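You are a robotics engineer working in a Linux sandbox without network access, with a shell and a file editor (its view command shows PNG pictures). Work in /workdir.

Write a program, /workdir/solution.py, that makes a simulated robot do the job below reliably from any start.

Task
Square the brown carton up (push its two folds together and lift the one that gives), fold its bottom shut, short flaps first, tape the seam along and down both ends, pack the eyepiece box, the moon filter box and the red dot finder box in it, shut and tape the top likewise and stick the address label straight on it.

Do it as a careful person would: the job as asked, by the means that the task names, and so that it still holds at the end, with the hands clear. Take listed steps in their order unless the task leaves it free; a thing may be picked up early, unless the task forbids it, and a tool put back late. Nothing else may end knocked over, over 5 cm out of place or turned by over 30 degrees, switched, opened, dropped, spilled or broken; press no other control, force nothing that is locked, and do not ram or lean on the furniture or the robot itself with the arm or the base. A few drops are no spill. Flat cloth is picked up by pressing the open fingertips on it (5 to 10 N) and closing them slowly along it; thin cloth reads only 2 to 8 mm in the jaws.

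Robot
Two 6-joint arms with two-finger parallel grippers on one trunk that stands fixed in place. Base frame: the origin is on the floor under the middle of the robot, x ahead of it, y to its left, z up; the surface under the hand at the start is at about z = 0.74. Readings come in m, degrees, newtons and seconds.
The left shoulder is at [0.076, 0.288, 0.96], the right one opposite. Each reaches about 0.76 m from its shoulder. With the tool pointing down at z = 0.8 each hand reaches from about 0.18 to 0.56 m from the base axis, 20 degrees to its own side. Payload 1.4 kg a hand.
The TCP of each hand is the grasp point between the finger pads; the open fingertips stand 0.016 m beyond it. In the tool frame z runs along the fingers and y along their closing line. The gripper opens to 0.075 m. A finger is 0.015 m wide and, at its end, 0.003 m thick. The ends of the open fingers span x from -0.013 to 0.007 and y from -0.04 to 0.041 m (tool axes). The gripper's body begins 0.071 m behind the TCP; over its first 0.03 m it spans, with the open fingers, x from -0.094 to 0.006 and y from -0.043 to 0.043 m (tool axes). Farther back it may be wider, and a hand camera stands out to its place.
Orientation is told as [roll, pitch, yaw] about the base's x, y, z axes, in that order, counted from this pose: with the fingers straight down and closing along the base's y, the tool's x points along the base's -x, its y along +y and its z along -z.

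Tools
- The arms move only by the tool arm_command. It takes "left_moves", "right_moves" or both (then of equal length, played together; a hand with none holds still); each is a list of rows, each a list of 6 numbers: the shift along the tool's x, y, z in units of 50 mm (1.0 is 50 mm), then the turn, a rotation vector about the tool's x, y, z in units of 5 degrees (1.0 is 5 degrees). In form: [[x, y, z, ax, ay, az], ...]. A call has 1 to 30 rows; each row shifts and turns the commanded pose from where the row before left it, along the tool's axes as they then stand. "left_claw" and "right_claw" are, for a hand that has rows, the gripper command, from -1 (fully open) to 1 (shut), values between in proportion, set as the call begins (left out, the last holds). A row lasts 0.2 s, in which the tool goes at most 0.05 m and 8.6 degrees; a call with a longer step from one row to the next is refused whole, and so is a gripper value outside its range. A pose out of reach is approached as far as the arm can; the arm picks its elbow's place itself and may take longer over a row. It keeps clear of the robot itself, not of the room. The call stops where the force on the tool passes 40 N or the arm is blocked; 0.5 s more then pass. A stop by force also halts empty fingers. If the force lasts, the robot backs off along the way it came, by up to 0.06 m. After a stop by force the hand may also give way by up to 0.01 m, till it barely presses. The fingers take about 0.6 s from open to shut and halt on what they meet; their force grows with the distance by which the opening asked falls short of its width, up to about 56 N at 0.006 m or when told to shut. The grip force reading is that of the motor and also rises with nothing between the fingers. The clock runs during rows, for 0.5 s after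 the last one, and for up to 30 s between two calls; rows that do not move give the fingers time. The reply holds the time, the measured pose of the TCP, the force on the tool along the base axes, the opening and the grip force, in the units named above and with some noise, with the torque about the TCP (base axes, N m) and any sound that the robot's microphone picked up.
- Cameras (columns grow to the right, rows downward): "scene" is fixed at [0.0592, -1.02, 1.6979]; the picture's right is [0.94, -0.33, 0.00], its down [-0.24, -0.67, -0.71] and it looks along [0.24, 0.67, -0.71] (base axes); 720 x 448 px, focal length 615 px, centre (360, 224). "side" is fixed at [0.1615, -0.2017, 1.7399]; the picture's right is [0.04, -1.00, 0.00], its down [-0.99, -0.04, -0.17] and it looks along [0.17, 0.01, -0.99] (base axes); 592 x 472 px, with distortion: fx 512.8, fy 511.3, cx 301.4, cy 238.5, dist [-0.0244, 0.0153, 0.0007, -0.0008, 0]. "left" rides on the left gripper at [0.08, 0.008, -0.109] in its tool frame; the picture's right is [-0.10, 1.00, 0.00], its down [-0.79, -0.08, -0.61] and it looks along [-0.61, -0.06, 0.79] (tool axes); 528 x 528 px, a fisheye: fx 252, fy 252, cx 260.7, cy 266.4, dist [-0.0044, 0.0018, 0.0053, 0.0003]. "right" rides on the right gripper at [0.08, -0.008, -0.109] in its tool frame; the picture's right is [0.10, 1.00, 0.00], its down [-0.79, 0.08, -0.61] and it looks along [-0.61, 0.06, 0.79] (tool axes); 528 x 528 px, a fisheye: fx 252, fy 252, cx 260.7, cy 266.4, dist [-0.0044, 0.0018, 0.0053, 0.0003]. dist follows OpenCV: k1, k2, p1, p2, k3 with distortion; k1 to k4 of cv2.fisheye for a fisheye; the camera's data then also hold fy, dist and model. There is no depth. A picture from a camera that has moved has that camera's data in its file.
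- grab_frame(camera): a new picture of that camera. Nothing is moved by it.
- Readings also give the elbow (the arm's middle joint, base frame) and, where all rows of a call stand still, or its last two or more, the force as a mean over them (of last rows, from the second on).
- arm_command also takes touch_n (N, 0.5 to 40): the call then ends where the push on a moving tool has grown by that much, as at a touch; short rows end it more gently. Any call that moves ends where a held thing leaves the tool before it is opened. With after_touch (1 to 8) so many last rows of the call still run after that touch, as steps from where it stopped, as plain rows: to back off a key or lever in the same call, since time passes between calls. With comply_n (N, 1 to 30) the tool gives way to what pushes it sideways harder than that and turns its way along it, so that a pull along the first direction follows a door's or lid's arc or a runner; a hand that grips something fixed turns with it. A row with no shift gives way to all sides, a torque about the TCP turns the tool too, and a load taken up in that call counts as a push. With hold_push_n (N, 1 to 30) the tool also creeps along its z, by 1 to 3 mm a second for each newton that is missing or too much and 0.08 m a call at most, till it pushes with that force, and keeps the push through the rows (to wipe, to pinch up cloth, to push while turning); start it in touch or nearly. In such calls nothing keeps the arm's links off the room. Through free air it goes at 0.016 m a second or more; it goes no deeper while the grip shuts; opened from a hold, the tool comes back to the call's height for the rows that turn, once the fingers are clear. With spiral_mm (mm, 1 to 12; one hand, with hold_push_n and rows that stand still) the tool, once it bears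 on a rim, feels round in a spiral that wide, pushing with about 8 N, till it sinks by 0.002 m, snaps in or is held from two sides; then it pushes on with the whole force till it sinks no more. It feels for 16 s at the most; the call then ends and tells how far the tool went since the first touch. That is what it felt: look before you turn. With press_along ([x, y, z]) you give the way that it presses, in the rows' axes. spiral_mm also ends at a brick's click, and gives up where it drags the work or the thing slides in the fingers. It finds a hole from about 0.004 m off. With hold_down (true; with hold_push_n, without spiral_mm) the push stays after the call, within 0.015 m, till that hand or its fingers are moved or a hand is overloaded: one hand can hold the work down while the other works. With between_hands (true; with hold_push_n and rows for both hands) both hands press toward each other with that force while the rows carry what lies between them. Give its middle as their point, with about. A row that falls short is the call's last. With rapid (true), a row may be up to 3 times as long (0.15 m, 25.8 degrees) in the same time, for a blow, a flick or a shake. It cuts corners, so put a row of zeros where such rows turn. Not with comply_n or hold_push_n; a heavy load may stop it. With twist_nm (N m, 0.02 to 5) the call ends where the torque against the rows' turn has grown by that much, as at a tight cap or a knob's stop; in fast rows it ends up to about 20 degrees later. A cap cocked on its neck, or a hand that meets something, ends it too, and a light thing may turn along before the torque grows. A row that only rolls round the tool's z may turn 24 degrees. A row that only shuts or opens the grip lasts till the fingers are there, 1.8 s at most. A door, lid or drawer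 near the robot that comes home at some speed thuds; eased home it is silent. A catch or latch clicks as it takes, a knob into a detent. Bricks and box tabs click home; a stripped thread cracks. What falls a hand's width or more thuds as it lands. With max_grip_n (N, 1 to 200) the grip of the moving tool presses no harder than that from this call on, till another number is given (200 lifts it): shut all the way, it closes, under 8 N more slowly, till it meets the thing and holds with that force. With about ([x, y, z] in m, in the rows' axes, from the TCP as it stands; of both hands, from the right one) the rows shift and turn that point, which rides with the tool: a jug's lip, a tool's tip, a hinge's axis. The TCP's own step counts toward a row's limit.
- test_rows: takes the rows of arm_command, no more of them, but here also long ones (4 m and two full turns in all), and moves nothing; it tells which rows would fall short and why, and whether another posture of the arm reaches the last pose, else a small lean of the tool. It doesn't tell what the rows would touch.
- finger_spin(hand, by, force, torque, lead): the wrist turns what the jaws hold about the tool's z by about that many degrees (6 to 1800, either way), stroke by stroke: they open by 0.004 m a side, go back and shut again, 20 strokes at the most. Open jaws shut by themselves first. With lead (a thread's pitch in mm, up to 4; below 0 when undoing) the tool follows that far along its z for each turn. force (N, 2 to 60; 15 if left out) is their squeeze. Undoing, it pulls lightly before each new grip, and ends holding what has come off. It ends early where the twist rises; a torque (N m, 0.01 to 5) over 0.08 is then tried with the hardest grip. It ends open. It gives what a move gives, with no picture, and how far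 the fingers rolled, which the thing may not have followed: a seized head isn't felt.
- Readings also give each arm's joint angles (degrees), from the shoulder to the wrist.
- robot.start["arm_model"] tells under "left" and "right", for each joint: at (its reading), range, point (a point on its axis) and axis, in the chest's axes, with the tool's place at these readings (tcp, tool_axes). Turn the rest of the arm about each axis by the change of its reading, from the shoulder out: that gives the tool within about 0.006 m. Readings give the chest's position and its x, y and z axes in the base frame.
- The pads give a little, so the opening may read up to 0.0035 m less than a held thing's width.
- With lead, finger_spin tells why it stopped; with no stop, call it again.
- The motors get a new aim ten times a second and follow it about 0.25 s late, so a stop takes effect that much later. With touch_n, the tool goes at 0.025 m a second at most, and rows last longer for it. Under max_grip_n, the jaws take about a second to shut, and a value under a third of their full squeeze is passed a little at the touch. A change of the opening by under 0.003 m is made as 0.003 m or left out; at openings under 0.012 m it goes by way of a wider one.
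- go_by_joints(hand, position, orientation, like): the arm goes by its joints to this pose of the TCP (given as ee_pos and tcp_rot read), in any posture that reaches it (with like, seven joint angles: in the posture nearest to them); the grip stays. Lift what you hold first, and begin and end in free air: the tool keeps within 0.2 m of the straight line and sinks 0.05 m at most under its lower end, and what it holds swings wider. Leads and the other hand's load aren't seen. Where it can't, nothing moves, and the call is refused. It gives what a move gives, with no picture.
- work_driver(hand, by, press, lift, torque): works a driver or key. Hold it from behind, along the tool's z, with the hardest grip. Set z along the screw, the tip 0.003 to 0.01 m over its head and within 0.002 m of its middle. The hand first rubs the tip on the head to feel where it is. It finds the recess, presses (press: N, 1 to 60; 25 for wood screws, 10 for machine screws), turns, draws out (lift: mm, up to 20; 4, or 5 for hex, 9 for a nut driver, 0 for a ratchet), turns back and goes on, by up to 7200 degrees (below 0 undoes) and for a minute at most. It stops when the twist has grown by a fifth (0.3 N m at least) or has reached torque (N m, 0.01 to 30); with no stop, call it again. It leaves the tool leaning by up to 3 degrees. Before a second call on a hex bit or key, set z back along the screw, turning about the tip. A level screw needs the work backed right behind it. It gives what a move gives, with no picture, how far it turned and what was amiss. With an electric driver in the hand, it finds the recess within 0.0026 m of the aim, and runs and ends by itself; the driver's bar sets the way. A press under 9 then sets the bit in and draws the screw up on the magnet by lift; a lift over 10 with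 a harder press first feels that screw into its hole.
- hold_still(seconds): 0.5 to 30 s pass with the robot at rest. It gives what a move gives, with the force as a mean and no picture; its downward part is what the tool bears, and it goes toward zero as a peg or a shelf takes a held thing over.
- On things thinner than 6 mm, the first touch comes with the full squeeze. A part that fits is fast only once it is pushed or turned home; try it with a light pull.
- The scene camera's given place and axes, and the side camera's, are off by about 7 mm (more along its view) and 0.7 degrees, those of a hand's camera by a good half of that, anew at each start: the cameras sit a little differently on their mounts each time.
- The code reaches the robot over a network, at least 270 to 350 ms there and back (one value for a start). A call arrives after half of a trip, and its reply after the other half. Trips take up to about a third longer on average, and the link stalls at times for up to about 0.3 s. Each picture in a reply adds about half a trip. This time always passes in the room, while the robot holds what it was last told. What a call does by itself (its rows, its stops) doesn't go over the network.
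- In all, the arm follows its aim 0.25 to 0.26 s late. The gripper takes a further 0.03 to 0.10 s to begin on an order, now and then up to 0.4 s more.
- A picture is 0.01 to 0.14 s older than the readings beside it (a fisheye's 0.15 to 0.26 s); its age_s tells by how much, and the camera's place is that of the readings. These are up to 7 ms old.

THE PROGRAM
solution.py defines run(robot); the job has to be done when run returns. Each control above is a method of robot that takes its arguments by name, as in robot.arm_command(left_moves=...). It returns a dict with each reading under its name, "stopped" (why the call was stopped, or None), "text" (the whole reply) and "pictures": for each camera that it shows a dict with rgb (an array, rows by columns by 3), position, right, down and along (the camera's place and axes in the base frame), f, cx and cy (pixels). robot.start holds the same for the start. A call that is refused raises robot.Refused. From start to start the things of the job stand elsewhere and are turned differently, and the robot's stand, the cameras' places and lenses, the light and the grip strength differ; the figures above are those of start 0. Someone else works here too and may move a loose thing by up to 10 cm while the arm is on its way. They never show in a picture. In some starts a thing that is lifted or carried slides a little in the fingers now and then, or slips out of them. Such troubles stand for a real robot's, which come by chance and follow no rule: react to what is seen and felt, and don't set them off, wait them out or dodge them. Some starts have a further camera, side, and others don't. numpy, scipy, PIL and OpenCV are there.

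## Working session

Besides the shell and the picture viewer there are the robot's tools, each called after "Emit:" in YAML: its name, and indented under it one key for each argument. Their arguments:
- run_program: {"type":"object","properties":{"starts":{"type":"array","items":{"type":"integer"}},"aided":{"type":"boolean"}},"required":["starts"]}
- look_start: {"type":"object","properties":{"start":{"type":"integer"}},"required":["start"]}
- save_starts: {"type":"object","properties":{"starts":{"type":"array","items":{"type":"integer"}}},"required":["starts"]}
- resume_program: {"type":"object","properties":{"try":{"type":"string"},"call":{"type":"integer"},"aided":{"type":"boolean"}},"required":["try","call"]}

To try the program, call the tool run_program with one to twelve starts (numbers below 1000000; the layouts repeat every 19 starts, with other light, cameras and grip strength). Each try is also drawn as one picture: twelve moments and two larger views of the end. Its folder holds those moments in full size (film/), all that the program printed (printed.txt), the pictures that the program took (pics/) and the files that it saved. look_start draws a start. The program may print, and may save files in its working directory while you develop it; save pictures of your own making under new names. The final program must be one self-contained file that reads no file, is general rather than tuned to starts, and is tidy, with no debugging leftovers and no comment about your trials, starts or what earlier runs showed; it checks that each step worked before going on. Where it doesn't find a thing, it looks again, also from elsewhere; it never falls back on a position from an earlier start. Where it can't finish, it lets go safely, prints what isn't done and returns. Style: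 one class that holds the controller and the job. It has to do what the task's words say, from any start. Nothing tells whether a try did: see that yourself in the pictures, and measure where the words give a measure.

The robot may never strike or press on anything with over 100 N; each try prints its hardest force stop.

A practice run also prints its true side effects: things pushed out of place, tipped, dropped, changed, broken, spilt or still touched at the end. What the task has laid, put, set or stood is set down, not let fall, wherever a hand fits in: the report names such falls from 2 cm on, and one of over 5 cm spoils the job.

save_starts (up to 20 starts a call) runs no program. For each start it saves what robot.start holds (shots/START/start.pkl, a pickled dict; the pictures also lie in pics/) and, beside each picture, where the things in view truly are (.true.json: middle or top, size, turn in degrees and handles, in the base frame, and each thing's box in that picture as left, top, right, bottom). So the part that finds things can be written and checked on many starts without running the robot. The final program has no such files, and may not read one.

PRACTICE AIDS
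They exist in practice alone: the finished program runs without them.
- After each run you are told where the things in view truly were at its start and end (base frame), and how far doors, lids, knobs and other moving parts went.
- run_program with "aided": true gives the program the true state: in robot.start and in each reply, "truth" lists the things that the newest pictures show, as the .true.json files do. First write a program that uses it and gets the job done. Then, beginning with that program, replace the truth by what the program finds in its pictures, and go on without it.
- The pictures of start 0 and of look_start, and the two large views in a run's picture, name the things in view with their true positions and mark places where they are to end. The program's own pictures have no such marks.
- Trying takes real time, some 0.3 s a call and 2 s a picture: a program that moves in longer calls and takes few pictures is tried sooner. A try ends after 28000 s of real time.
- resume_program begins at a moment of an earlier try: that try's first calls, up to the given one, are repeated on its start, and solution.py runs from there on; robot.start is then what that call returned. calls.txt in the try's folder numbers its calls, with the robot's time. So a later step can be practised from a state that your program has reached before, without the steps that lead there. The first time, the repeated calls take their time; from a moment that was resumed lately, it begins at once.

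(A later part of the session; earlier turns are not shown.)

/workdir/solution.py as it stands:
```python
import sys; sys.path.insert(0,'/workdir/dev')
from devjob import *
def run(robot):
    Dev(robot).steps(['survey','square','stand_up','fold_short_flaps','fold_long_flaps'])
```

```bash
cd /workdir && cat runs/019_start4/solution.py; cut -c1-200 runs/019_start4/printed.txt | tail -14; sed -n 1,57p dev/steps.py | cut -c1-220 | head -40
```

```text
import sys; sys.path.insert(0,'/workdir/dev')
from core import *
def run(robot):
    s=Core(robot); s.changes()
    t=s.T['brown carton']; c=V(*t['centre'][:2],0.825)+V(-0.035,-0.011,0)
    n={L:-Y,Rt:Y}
    def ori(h,ph): return rot(Y,ph)@rot(X,-35 if h==L else 35)@rot(Z,-20 if h==L else 20)@DOWN
    def P(h,c,ph,gap=0,F=0):
        R=ori(h,ph); at=c-n[h]*(0.1085+gap); return loaded(h,at-support(R,0,n[h]),R,F*n[h]+(0.5*Z if F else 0),at)
    def both(seq,**k): s.move({h:[P(h,*a) for a in seq] for h in n},**k)
    s.move({h:[P(h,c+0.12*Z,-20,0.04)] for h in n})
    both([(c+0.006*Z,-20,0.03)]); both([(c+0.006*Z,-20,0)],v=0.06); both([(c+0.006*Z,-20,0,4)],v=0.05,chk=False); s.show('squeeze'); s.mark()
    for z in (0.03,0.06,0.11):
        both([(c+z*Z,-20,0,4)],v=0.08,chk=False,hold=1); s.show(f'z{z}')
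    s.snap('scene')
    both([(c+0.11*Z,10,0,4)],v=0.08,chk=False,hold=1); s.show('rot')
    both([(c+0.11*Z,10,0,2)],v=0.08,chk=False,hold=1); s.show('F2')
    s.snap('scene'); s.mark()
[75] squeeze |l 348,-21,842 e-3,14,-10 r3,1,1 F0,3,1 w0 |r 346,-256,836 e2,-9,-5 r-2,0,-1 F1,-3,-1 w0 C=396,-131,742,-90,0 W=87 fT=0
== mark 75 t=150.8 
[76] z0.03 |l 345,-20,856 e-5,15,-20 r4,2,1 F-0,2,-1 w0 |r 341,-255,856 e-3,-8,-10 r-2,1,-1 F-1,-2,-2 w0 C=384,-131,756,-90,5 W=85
[77] z0.06 |l 345,-20,886 e-4,15,-19 r4,2,1 F-0,3,-1 w0 |r 342,-255,887 e-2,-8,-8 r-2,1,-1 F-0,-2,-2 w0 C=366,-131,781,-90,17
[78] z0.11 |l 346,-19,932 e-2,14,-22 r4,2,1 F1,2,-2 w0 |r 345,-255,936 e1,-8,-10 r-2,1,-1 F0,-3,-1 w0 C=322,-131,834,-89,45
[80] rot |l 348,-19,948 e-4,11,-7 r3,0,0 F-1,3,-1 w0 |r 351,-256,949 e1,-10,-4 r-2,-2,0 F-2,-2,-0 w0 G=460,-439,769,0,0
[81] F2 |l 349,-18,948 e-3,5,-3 r2,-0,-0 F-1,1,-1 w0 |r 351,-258,948 e1,-4,-1 r-0,-1,-0 F-1,-1,-0 w0 
== mark 82 t=158.8 
from core import *
def gun_pick(s,c,G,g):
    p,R=c+G@g[0],G@g[1]
    s.to(Rt,p+0.09*Z,R,claw=-0.35,w=42); s.to(Rt,p+0.012*Z,v=0.1); s.servo({Rt:(p,R)},n=2,v=0.04); s.grip(Rt,1,hold=3,max_grip_n=200)
def get_gun(s,c,G):
    s.mem['ignore']=('handle','roll','nose','roller')
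    g=grasp(0,0,-.085)
    s.to(Rt,V(.38,-.40,.98),down(0,-10)); gun_pick(s,c,G,g)
    s.by(Rt,0.05*Z,v=0.06,hold=2)
    piv=c+G@V(.036,.01,0); G1=rot(Z,50); c=piv+G1@G.T@(c-piv); G=G1
    s.to(Rt,c+G@g[0]+0.05*Z,G@g[1]); s.to(Rt,c+G@g[0]+0.003*Z,v=0.04); s.grip(Rt,-0.35); s.by(Rt,0.09*Z); s.show('staged',(Rt,))
    if not s.dry: t=s.T['red tape gun']; c=V(*t['centre']); G=rot(Z,t['yaw'])
    g=grasp(10,1); s.to(Rt,s.cmd[Rt][0]+0.02*Z,down(-40)); gun_pick(s,c,G,g)
    s.by(Rt,0.12*Z,v=0.06,hold=2)
GG=grasp(10,1)
def gunpose(p,m,tau,F=(0,0,0)):
    G=gunR(m,tau); tp,R=toolpose(p,G,GG); com=p+G@(V(.03,0,0)-ROLLER); W=V(0,0,4.5)
    return loaded(Rt,tp,R,V(*F)+W,M=np.cross(p-tp,F)+np.cross(com-tp,W))
def roller(s):
    tp,R=s.pose(Rt); G=R@GG[1].T; return tp-G@(GG[0]-ROLLER),G
def dirv(psi): return rot(Z,psi)@X
def psi_of(u): return np.degrees(np.arctan2(u[1],u[0]))
def sq_pose(h,c,psi,gap=0,F=0,half=.1085,ph=-30,t=25,up=0,k=1.):
    nn=-SG[h]*dirv(psi); R=rot(Z,k*(psi-90))@rot(Y,ph)@rot(X,-t*SG[h])@rot(Z,-20*SG[h])@DOWN; at=c-nn*(half+gap)
    return loaded(h,at-support(R,0,nn),R,F*nn+up*Z,at)
def slide(s,c0,p0,c1,p1,z):
    both=lambda seq,**k:s.move({h:[sq_pose(h,*a,k=.45) for a in seq] for h in (L,Rt)},**k)
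    c0=V(*c0[:2],z); c1=V(*c1[:2],z)
    both([(c0+.12*Z,p0,.04)],claw={L:1,Rt:1}); both([(c0,p0,.03)]); both([(c0,p0,0,3)],v=.05); s.show('sq')
    both([(c0+(c1-c0)*f,p0+(p1-p0)*f,0,3) for f in np.linspace(0,1,7)[1:]],v=.06,hold=1); s.show('slid')
    both([(c1,p1,.03)],v=.06); both([(c1+.12*Z,p1,.04)])
def tilted(az,t,spin=0):
    d=dirv(az); t=np.radians(t)
    return frame(-Z*np.cos(t)-d*np.sin(t),x=d*np.cos(t)-Z*np.sin(t))@rot(Z,spin)
def held(s): return s.dry or s.r['right_grip_width']>.012
def gun_truth(s):
    s.to(Rt,V(.40,-.42,.95),down(-30,-15),claw=-.35); s.snap(Rt); t=s.T['red tape gun']; print('gun',t['centre'],t['yaw'],t['tilt']); return V(*t['centre']),rot(Z,t['yaw'])
def gun_ready(s,c,G,ready):
    get_gun(s,c,G)
    for k in range(3):
```

```bash
cd /workdir; wc -l src/*.py dev/*.py; ls runs | tail -10
```

```text
   196 src/a_geometry.py
   114 src/b_things.py
   359 src/c_vision.py
   179 src/d_planning.py
   196 src/e_strokes.py
   269 src/f_control.py
   185 src/g_job.py
     4 dev/build.py
   131 dev/core.py
   104 dev/devjob.py
    45 dev/dry.py
     8 dev/dryrun.py
    23 dev/fake.py
    23 dev/flipsearch.py
   124 dev/geo.py
    21 dev/holdsearch.py
    27 dev/hs2.py
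  1498 dev/job.py
    34 dev/lab.py
    15 dev/pick.py
    14 dev/replay.py
    57 dev/steps.py
    28 dev/tapesearch.py
    96 dev/vis.py
    83 dev/world.py
  3833 total
049_start7
050_start4
051_start18
051_start4
051_start7
052_start18
052_start4
052_start7
053_start4
053_start7
```

```bash
cd /workdir; cat src/a_geometry.py src/b_things.py src/d_planning.py
```

```text
"""Erects a flat carton, tapes its bottom, packs it, tapes its top and labels it.

Lengths are in metres, forces in newtons, joint angles in radians and all other angles in degrees.
"""
import copy
import itertools
from collections import namedtuple

import cv2
import numpy as np
from scipy.interpolate import interp1d
from scipy.sparse.csgraph import dijkstra
from scipy.spatial.transform import Rotation, Slerp

X, Y, Z = np.eye(3)
LEFT, RIGHT = HANDS = ("left", "right")
SIDE, OTHER = {LEFT: 1, RIGHT: -1}, {LEFT: RIGHT, RIGHT: LEFT}
TABLE = 0.74


# ---------------------------------------------------------------- geometry

Box = namedtuple("Box", "centre half axes")


def vec(*values):
    return np.array(values, float)


def norm(v):
    return np.linalg.norm(v, axis=-1)


def dot(a, b):
    return (a * b).sum(-1)


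def unit(v):
    return v / (norm(v)[..., None] + 1e-12)


def cos(degrees):
    return np.cos(np.radians(degrees))


def sin(degrees):
    return np.sin(np.radians(degrees))


def heading(yaw):
    return vec(cos(yaw), sin(yaw), 0)


def turn(axis, degrees):
    return Rotation.from_rotvec(np.multiply.outer(np.radians(degrees), axis)).as_matrix()


def wrapped(degrees, period=360):
    return (degrees + period / 2) % period - period / 2


def block(centre, size, axes=np.eye(3)):
    return Box(vec(*centre), vec(*size) / 2, axes)


def placed(boxes, origin, axes):
    return [Box(origin + axes @ box.centre, box.half, axes @ box.axes) for box in boxes]


def distance(points, boxes):
    """Signed distance from each point to the nearest box."""
    points = np.asarray(points, np.float32)
    nearest = np.full(points.shape[:-1], 1.0, np.float32)
    flat = points.reshape(-1, 3).T
    for centre, half, axes in boxes:
        beyond = np.abs(np.float32(axes.T) @ flat - np.float32(centre @ axes)[:, None]) - np.float32(half)[:, None]
        gap = np.sqrt((np.maximum(beyond, 0) ** 2).sum(0)) + np.minimum(beyond.max(0), 0)
        nearest = np.minimum(nearest, gap.reshape(nearest.shape))
    return nearest


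def hidden(points, eye, boxes):
    """Whether a box stands between the eye and each point."""
    result = np.zeros(len(points), bool)
    for centre, half, axes in boxes:
        start, way = (eye - centre) @ axes, (points - eye) @ axes + 1e-12
        inner = np.maximum(half - 0.0002, 0)
        near, far = (-inner - start) / way, (inner - start) / way
        enter, leave = np.minimum(near, far).max(1), np.maximum(near, far).min(1)
        result |= (enter < leave) & (enter < 1) & (leave > 0)
    return result


# ---------------------------------------------------------------- the arms

JOINT_RANGE = np.radians([[-148, 173], [-88, 118], [2, 175], [-88, 88], [2, 178], [-118, 118]])
JOINT_STIFFNESS = vec(80, 80, 80, 10, 10, 10)
UPPER_ARM, FOREARM, FOREARM_KINK = 0.264, 0.2522, np.radians(13.75)
TOOL_DOWN = np.diag([-1.0, 1.0, -1.0])
TIP = 0.016
OPEN = 0.075

Arm = namedtuple("Arm", "tcp axes pivots spindles")


def forward(hand, joints):
    """The tool's pose and each joint's place and axis, for one or many sets of joint angles."""
    side = SIDE[hand]
    q = np.moveaxis(joints, -1, 0)[..., None]
    out = X * np.cos(q[0]) - side * Y * np.sin(q[0])
    across = np.cross(Z, out)

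    def pitched(angle):
        return out * np.sin(angle) + Z * np.cos(angle)

    base = vec(0.06, 0.3 * side, 0.96) + 0 * out
    shoulder = base + 0.02 * out
    elbow = shoulder + UPPER_ARM * pitched(q[1])
    wrist = elbow + FOREARM * pitched(q[1] + q[2] - FOREARM_KINK)
    link = pitched(q[1] + q[2] + q[3])
    head = wrist + 0.074 * link
    z = link * np.sin(q[4]) - side * across * np.cos(q[4])
    unrolled = np.cross(across, link)
    x = unrolled * np.cos(q[5]) - side * np.cross(z, unrolled) * np.sin(q[5])
    return Arm(head + 0.1663 * z + 0.044 * x, np.stack([x, np.cross(z, x), z], -1),
               np.stack([base, shoulder, elbow, wrist, head, head], -2),
               np.stack([-side * Z + 0 * out, across, across, across, -side * unrolled, -side * z], -2))


def inverse(hand, tcp, axes):
    """Joint angles for one or many tool poses; NaN where the arm is too short."""
    side = SIDE[hand]
    x, z = axes[..., 0], axes[..., 2]
    head = tcp - 0.1663 * z - 0.044 * x - vec(0.06, 0.3 * side, 0.96)
    out = unit(head * vec(1, 1, 0))
    across = np.cross(Z, out)
    pitch = (np.arctan2(dot(z, out), z[..., 2]) + 1) % (2 * np.pi) - 1
    reach, rise = dot(head, out) - 0.02 - 0.074 * np.sin(pitch), head[..., 2] - 0.074 * np.cos(pitch)
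    with np.errstate(invalid="ignore"):
        bend = np.arccos((reach ** 2 + rise ** 2 - UPPER_ARM ** 2 - FOREARM ** 2) / (2 * UPPER_ARM * FOREARM))
    lift = np.arctan2(reach, rise) - np.arctan2(FOREARM * np.sin(bend), UPPER_ARM + FOREARM * np.cos(bend))
    unrolled = np.cross(across, out * np.sin(pitch)[..., None] + Z * np.cos(pitch)[..., None])
    return np.stack([-side * np.arctan2(out[..., 1], out[..., 0]), lift, bend + FOREARM_KINK,
                     pitch - lift - bend - FOREARM_KINK, np.arccos(np.clip(-side * dot(z, across), -1, 1)),
                     -side * np.arctan2(dot(x, np.cross(z, unrolled)), dot(x, unrolled))], -1)


def leeway(joints):
    """Degrees to the nearest joint limit or to the stretched elbow."""
    room = np.minimum(joints - JOINT_RANGE[:, 0], JOINT_RANGE[:, 1] - joints)
    room[..., 2] -= FOREARM_KINK + 0.1
    return np.degrees(np.nan_to_num(room.min(-1), nan=-1))


def levers(arm, point):
    """How fast a point on the hand moves with each joint."""
    return np.cross(arm.spindles, point[..., None, :] - arm.pivots)


def fingertip(axes, way, width=0.0):
    """The fingertips' foremost point along a way, from the TCP."""
    corners = [(x, y * (width / 2 + 0.003), TIP) for x in (-0.013, 0.007) for y in (-1, 1)]
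    corners = vec(*corners) @ np.swapaxes(axes, -1, -2)
    weight = np.exp(corners @ unit(way) / 0.0007)[..., None]
    return (weight * corners).sum(-2) / weight.sum(-2)


def hand_spheres(hand, width):
    """Spheres (x, y, z, radius; tool frame) that fill the fingers, the gripper's body and the camera."""
    spheres = []
    for depth, count in ((0.08, 2), (0.18, 3), (0.3, 3), (0.45, 4), (0.62, 4), (0.8, 5), (1.0, 5)):
        radius = 0.0015 + 0.0115 * depth
        for x, side in itertools.product(np.linspace(0.007 - radius, -0.007 - 0.080 * depth ** 1.25, count), (-1, 1)):
            spheres.append((x, side * (width / 2 + radius), 0.0145 - 0.0725 * depth, min(radius, 0.013 + 0.05 * x)))
    spheres += [(x, y, -0.074, 0.014) for x in np.linspace(-0.008, -0.081, 4) for y in np.linspace(-0.034, 0.034, 4)]
    spheres += [(-0.044, 0, z, 0.03) for z in (-0.1, -0.135, -0.17)]
    spheres += [(x, 0.008 * SIDE[hand], -0.12, 0.008) for x in np.linspace(0, 0.06, 5)]
    return vec(*spheres, (0.088, 0.008 * SIDE[hand], -0.117, 0.019))


def arm_spheres(hand, joints, tool):
    """Centres and radii of spheres that fill the whole arm, with the given ones on its tool."""
    arm = forward(hand, joints)
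    _, shoulder, elbow, wrist, head, _ = np.moveaxis(arm.pivots, -2, 0)
    across, outward = arm.spindles[..., 1, :], SIDE[hand] * arm.spindles[..., 4, :]
    knee = elbow + 0.058 * np.cross(unit(wrist - elbow), across) + 0.014 * unit(wrist - elbow)
    links = [(head + 0.045 * outward, head + 0.072 * outward, 2, 0.034), (wrist, head + 0.05 * outward, 2, 0.036),
             (knee, wrist, 7, 0.04), (shoulder, elbow, 6, 0.045)]
    centres = [np.linspace(start, end, count, axis=-2) for start, end, count, _ in links]
    radii = [np.full(count, radius) for _, _, count, radius in links]
    carried = arm.tcp[..., None, :] + tool[:, :3] @ np.swapaxes(arm.axes, -1, -2)
    return np.concatenate([carried] + centres, -2), np.concatenate([tool[:, 3]] + radii)


MOUNT = block((0.03, 0, 0.8175), (0.284, 0.864, 0.079))


# ---------------------------------------------------------------- the things

LENGTH, WIDTH, HEIGHT, FLAP, PLY = 0.21, 0.15, 0.101, 0.075, 0.0035
HINGE = (0.051, 0.047)
GOODS = {"red dot finder box": ((0.04, 0.1, 0.04), "orange"),
         "eyepiece box": ((0.044, 0.075, 0.044), "blue"),
         "moon filter box": ((0.045, 0.05, 0.025), "green")}
BOARD = (0.19, 0.12, 0.009)
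LABEL = (0.076, 0.114, 0.0006)
REEL, ROLLER = vec(0.036, 0.01, 0), vec(0.1415, -0.05, 0)


def carton_parts(corner, *flaps):
    """Four walls, four upper flaps and four lower flaps, each four in the order -y, +x, +y, -x."""
    half_side = WIDTH / 2 * heading(corner)
    corners = [x * LENGTH / 2 * X + y * half_side for x, y in ((-1, -1), (1, -1), (1, 1), (-1, 1))]
    parts = [None] * 12
    for i in range(4):
        start, end = corners[i], corners[(i + 1) % 4]
        middle, along, span = (start + end) / 2, unit(end - start), norm(end - start)
        out = vec(along[1], -along[0], 0)
        parts[i] = block(middle + out * PLY / 2, (span, PLY, HEIGHT), np.column_stack([along, -out, Z]))
        for index, up in ((i, Z), (4 + i, -Z)):
            way, face = up * cos(flaps[index]) - out * sin(flaps[index]), out * cos(flaps[index]) + up * sin(flaps[index])
            parts[4 + index] = block(middle + HINGE[i % 2] * up + FLAP / 2 * way + PLY / 2 * face,
                                     (span - 0.008, PLY, FLAP), np.column_stack([along, face, way]))
    return parts


def drum(centre, radius, height, count):
    width = 2 * radius * np.tan(np.pi / 2 / count)
    return [block(centre, (2 * radius, width, height), turn(Z, 180 * i / count)) for i in range(count)]


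def solid(*size):
    return [block((0, 0, 0), size)]


def gun_parts():
    return [block((-0.088, -0.017, 0), (0.128, 0.02, 0.03)), *drum(REEL, 0.052, 0.047, 6),
            *drum(REEL, 0.035, 0.053, 5), block(ROLLER, (0.022, 0.022, 0.052))]


def feeder_parts():
    return [block((0, 0, 0), LABEL), block((0, 0.029, -0.039), (0.117, 0.107, 0.072))]


def sign_parts():
    return [block((0.074, 0, 0.128), (0.002, 0.418, 0.296), turn(Y, 30))]


def table_parts():
    return [block((0.5, -0.4, -0.02), (1.0, 1.6, 0.04))]


class Thing:
    """Boxes with a state: x, y, z, yaw, pitch, roll and the numbers that its shape depends on."""

    def __init__(self, parts, position, yaw=0, pitch=0, roll=0, shape=(), colour=None):
        self.parts, self.colour = parts, colour
        self.state = vec(*position, yaw, pitch, roll, *shape)

    @property
    def centre(self):
        return self.state[:3].copy()

    @property
    def yaw(self):
        return self.state[3]

    @property
    def axes(self):
        return Rotation.from_euler("ZYX", self.state[3:6], degrees=True).as_matrix()

    @property
    def boxes(self):
        return placed(self.parts(*self.state[6:]), self.centre, self.axes)

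    def changed(self, index, values):
        other = copy.copy(self)
        other.state = self.state.copy()
        other.state[index] = values
        return other

    def posed(self, centre, axes):
        return self.changed(slice(6), np.r_[centre, Rotation.from_matrix(axes).as_euler("ZYX", degrees=True)])


class Outline:
    """Points along the edges of a thing, which follow it when its state changes."""

    def __init__(self, thing, step):
        boxes, rows = thing.boxes, []
        for (index, box), axis in itertools.product(enumerate(boxes), range(3)):
            count = int(2 * box.half[axis] / step + 0.3)
            along, first, second = np.roll(np.eye(3), -axis, 0)
            for a, b, i in itertools.product((-first, first), (-second, second), range(count)):
                rows.append((index, a + b + along * ((2 * i + 1) / count - 1), along, a, b))
        self.owner = np.array([row[0] for row in rows])
        self.local = np.array([row[1:] for row in rows])
        points = self.of(thing)[:, 0]
        free = np.all([(self.owner == i) | (distance(points, [box]) > 0.0001) for i, box in enumerate(boxes)], 0)
        self.owner, self.local = self.owner[free], self.local[free]

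    def of(self, thing):
        """For each point: its place, the way of its edge and the normals of the two faces that meet there."""
        centres, halves, axes = (np.array(column)[self.owner] for column in zip(*thing.boxes))
        edges = self.local.copy()
        edges[:, 0] *= halves
        edges = edges @ np.swapaxes(axes, 1, 2)
        edges[:, 0] += centres
        return edges



# ---------------------------------------------------------------- planning

ZERO = np.zeros(3)
JOINT_TRAVEL = vec(0.45, 0.4, 0.3, 0.33, 0.33, 0.3)
FEASIBLE = 30

# The point to be at. With a way, the fingertips lead along it; work holds the boxes of the thing being worked on.
Step = namedtuple("Step", "point way force twist work", defaults=(None, ZERO, np.eye(3), ()))


def orientations(step, spins):
    """Orientations of the tool, evenly spread between straight down and level."""
    return np.concatenate([turn(heading(azimuth), lean) @ turn(Z, np.arange(0, 360, 360 / spins)) @ TOOL_DOWN
                           for lean in np.arange(0, 89, step)
                           for azimuth in np.linspace(0, 360, max(1, int(360 * sin(lean) / step)), endpoint=False)])


ANY = orientations(9, 24)


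def apart(axes, other):
    """The angle between orientations."""
    return np.degrees(np.arccos(np.clip(((axes * other).sum((-1, -2)) - 1) / 2, -1, 1)))


def between_spheres(own, other):
    """For each of the own spheres the gap to the nearest of the others."""
    (a, own_radii), (b, other_radii) = own, other
    a, b = np.float32(a), np.float32(b)
    squares = (a * a).sum(-1)[..., None] + (b * b).sum(-1)[..., None, :] - 2 * a @ np.swapaxes(b, -1, -2)
    return (np.sqrt(np.abs(squares)) - np.float32(other_radii)).min(-1) - own_radii


class Hand:
    """A hand with its opening and what it holds: a thing, given in the tool's frame, of some weight."""

    def __init__(self, name, calibration, width=0.0, held=None, weight=0.0):
        self.name, self.calibration, self.width, self.held, self.weight = name, calibration, width, held, weight
        self.tool = hand_spheres(name, width)
        if held:
            points = Outline(held, 0.03).of(held)[:, 0]
            self.tool = np.vstack([self.tool, np.c_[points, np.full(len(points), 0.002)]])

    def set(self, width, held=None, weight=0.0):
        return Hand(self.name, self.calibration, width, held, weight)

    def spheres(self, joints):
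        return arm_spheres(self.name, joints, self.tool)

    def order(self, joints):
        """The readings to ask for, so that the joints truly stand so under the load."""
        if self.held:
            arm = forward(self.name, joints)
            joints = joints + levers(arm, arm.tcp + arm.axes @ self.held.centre) @ Z * self.weight / JOINT_STIFFNESS
        return joints - self.calibration.offsets(self.name)


class Reach:
    """A hand that is to pass through steps, in one of the orientations offered, with a point of its tool."""

    def __init__(self, hand, steps, offered, dislike=0, at=ZERO, berth=0.012):
        self.hand, self.steps, self.offered, self.at, self.berth = hand, steps, offered, at, berth
        self.dislike = dislike + np.zeros(len(offered))
        self.axes, self.bias, self.cost = None, ZERO, np.inf

    def prefer(self, joints):
        """Prefers the orientations in which the first step is a short way from these joint angles."""
        way = norm((self.joints(self.steps[0], self.offered)[0] - joints) * JOINT_TRAVEL)
        self.dislike = self.dislike + np.nan_to_num(way / 0.6) ** 2

    def working_point(self, step, axes):
        return axes @ self.at if step.way is None else fingertip(axes, step.way, self.hand.width)

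    def joints(self, step, axes=None):
        """The joint angles at the step, and those from which the soft joints give way to them under its force."""
        axes, point = step.twist @ (self.axes if axes is None else axes), step.point + self.bias
        joints = inverse(self.hand.name, point - self.working_point(step, axes), axes)
        return joints, joints + levers(forward(self.hand.name, joints), point) @ step.force / JOINT_STIFFNESS

    def strain(self):
        """What each orientation costs by dislike, by nearness to the joints' limits and by giving way."""
        cost, fit = np.full(len(self.offered), np.inf), np.flatnonzero(self.dislike < FEASIBLE)
        room, lag = np.full(len(fit), 90.0), np.zeros(len(fit))
        for step in self.steps:
            joints, pushing = self.joints(step, self.offered[fit])
            order = self.hand.order(pushing)
            room = np.minimum(room, np.minimum(leeway(self.hand.order(joints)), leeway(order) + 3))
            lag = np.maximum(lag, norm(forward(self.hand.name, order).tcp - forward(self.hand.name, joints).tcp))
            fit, room, lag = fit[room > 4], room[room > 4], lag[room > 4]
        cost[fit] = self.dislike[fit] + (np.maximum(18 - room, 0) / 6) ** 2 + (np.maximum(lag - 0.085, 0) / 0.022) ** 2
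        return cost

    def crowding(self, axes, boxes, others):
        """By how much the hand comes too near to the boxes, the work and the other arm, for each orientation."""
        worst = np.zeros(len(axes))
        for i in range(max(len(places) for places in [self.steps] + others)):
            step = self.steps[min(i, len(self.steps) - 1)]
            centres, radii = spheres = self.hand.spheres(self.joints(step, axes)[0])
            berth = np.clip(0.13 * norm(centres - step.point) - 0.003, -0.003, self.berth)
            lack = berth + radii - distance(centres, boxes + list(step.work))
            for places in others:
                lack = np.maximum(lack, self.berth - between_spheres(spheres, places[min(i, len(places) - 1)]))
            worst = np.maximum(worst, lack.max(-1))
        return worst

    def choose(self, strain, boxes, others):
        order, best = np.argsort(strain), (FEASIBLE, None)
        for chunk in np.split(order, [8, 32, *range(96, len(order), 128)]):
            chunk = chunk[strain[chunk] < best[0] - 0.05]
            if len(chunk):
                cost = strain[chunk] + (self.crowding(self.offered[chunk], boxes, others) / 0.003) ** 2
                best = min(best, (cost.min(), self.offered[chunk[cost.argmin()]]), key=lambda pair: pair[0])
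        return best


def plan(reaches, boxes, parked=()):
    """Gives each reach its orientation and returns the cost, which is infinite if they cannot be done."""
    strains, least = {reach: reach.strain() for reach in reaches}, np.inf
    for order in itertools.permutations(reaches):
        others, choices = [[spheres] for spheres in parked], {}
        for reach in order:
            cost, axes = reach.choose(strains[reach], boxes, others)
            if axes is None:
                break
            choices[reach] = cost, axes
            others.append([reach.hand.spheres(reach.joints(step, axes)[0]) for step in reach.steps])
        if not choices:
            break
        if len(choices) == len(reaches) and sum(cost for cost, _ in choices.values()) < least:
            least = sum(cost for cost, _ in choices.values())
            for reach in reaches:
                reach.cost, reach.axes = choices[reach]
    return least


def resampled(path, count):
    lengths = np.r_[0, np.cumsum(norm(np.diff(path, axis=0) * JOINT_TRAVEL) + 1e-9)]
    return np.transpose([np.interp(np.linspace(0, lengths[-1], count), lengths, joint) for joint in np.transpose(path)])


def route(hand, start, goal, boxes, other, berth):
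    """Joint angles that lead the hand through free air from start to goal, or None."""
    def gaps(joints):
        centres, radii = spheres = hand.spheres(joints)
        return centres, np.minimum(distance(centres, boxes) - radii, between_spheres(spheres, other))

    def free(joints):
        centres, gap = gaps(joints)
        needed = np.min([0.1 * norm(centres - place) + room - 0.004 for place, room in ends], 0)
        return (gap > np.minimum(needed, berth)).all(-1)

    ends, nodes, chance = [gaps(start), gaps(goal)], [], np.random.default_rng(0)
    for arm in (forward(hand.name, start), forward(hand.name, goal)):
        for back, up in ((0.04, 0), (0.09, 0), (0, 0.05), (0, 0.11), (0, 0.18), (0.05, 0.05), (0.07, 0.12)):
            nodes.append(inverse(hand.name, arm.tcp - back * arm.axes[:, 2] + up * Z, arm.axes))
    high = [nodes[3], nodes[10], start, goal, inverse(hand.name, vec(0.3, 0.3 * SIDE[hand.name], 1.05), TOOL_DOWN)]
    high = np.array([node for node in high if np.isfinite(node).all()])
    scatter = chance.dirichlet(np.full(len(high), 0.5), 120) @ high + chance.normal(0, 0.2, (120, 6))
    nodes = np.vstack([nodes, scatter])
    nodes = nodes[leeway(hand.order(nodes)) > 3]
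    nodes = np.vstack([start, goal, nodes[free(nodes)][:60]])
    lengths, checked = norm((nodes[:, None] - nodes) * JOINT_TRAVEL) + 0.03, set()
    while len(checked) < 400:
        before, path = dijkstra(lengths, indices=1, return_predecessors=True)[1], [0]
        if before[0] < 0:
            break
        while path[-1] != 1:
            path.append(before[path[-1]])
        for edge in zip(path, path[1:]):
            if edge not in checked:
                checked.add(edge)
                if not free(np.linspace(*nodes[list(edge)], int(lengths[edge] / 0.018) + 2)).all():
                    lengths[edge] = lengths[edge[::-1]] = np.inf
                    break
        else:
            return nodes[path]
    return None
```

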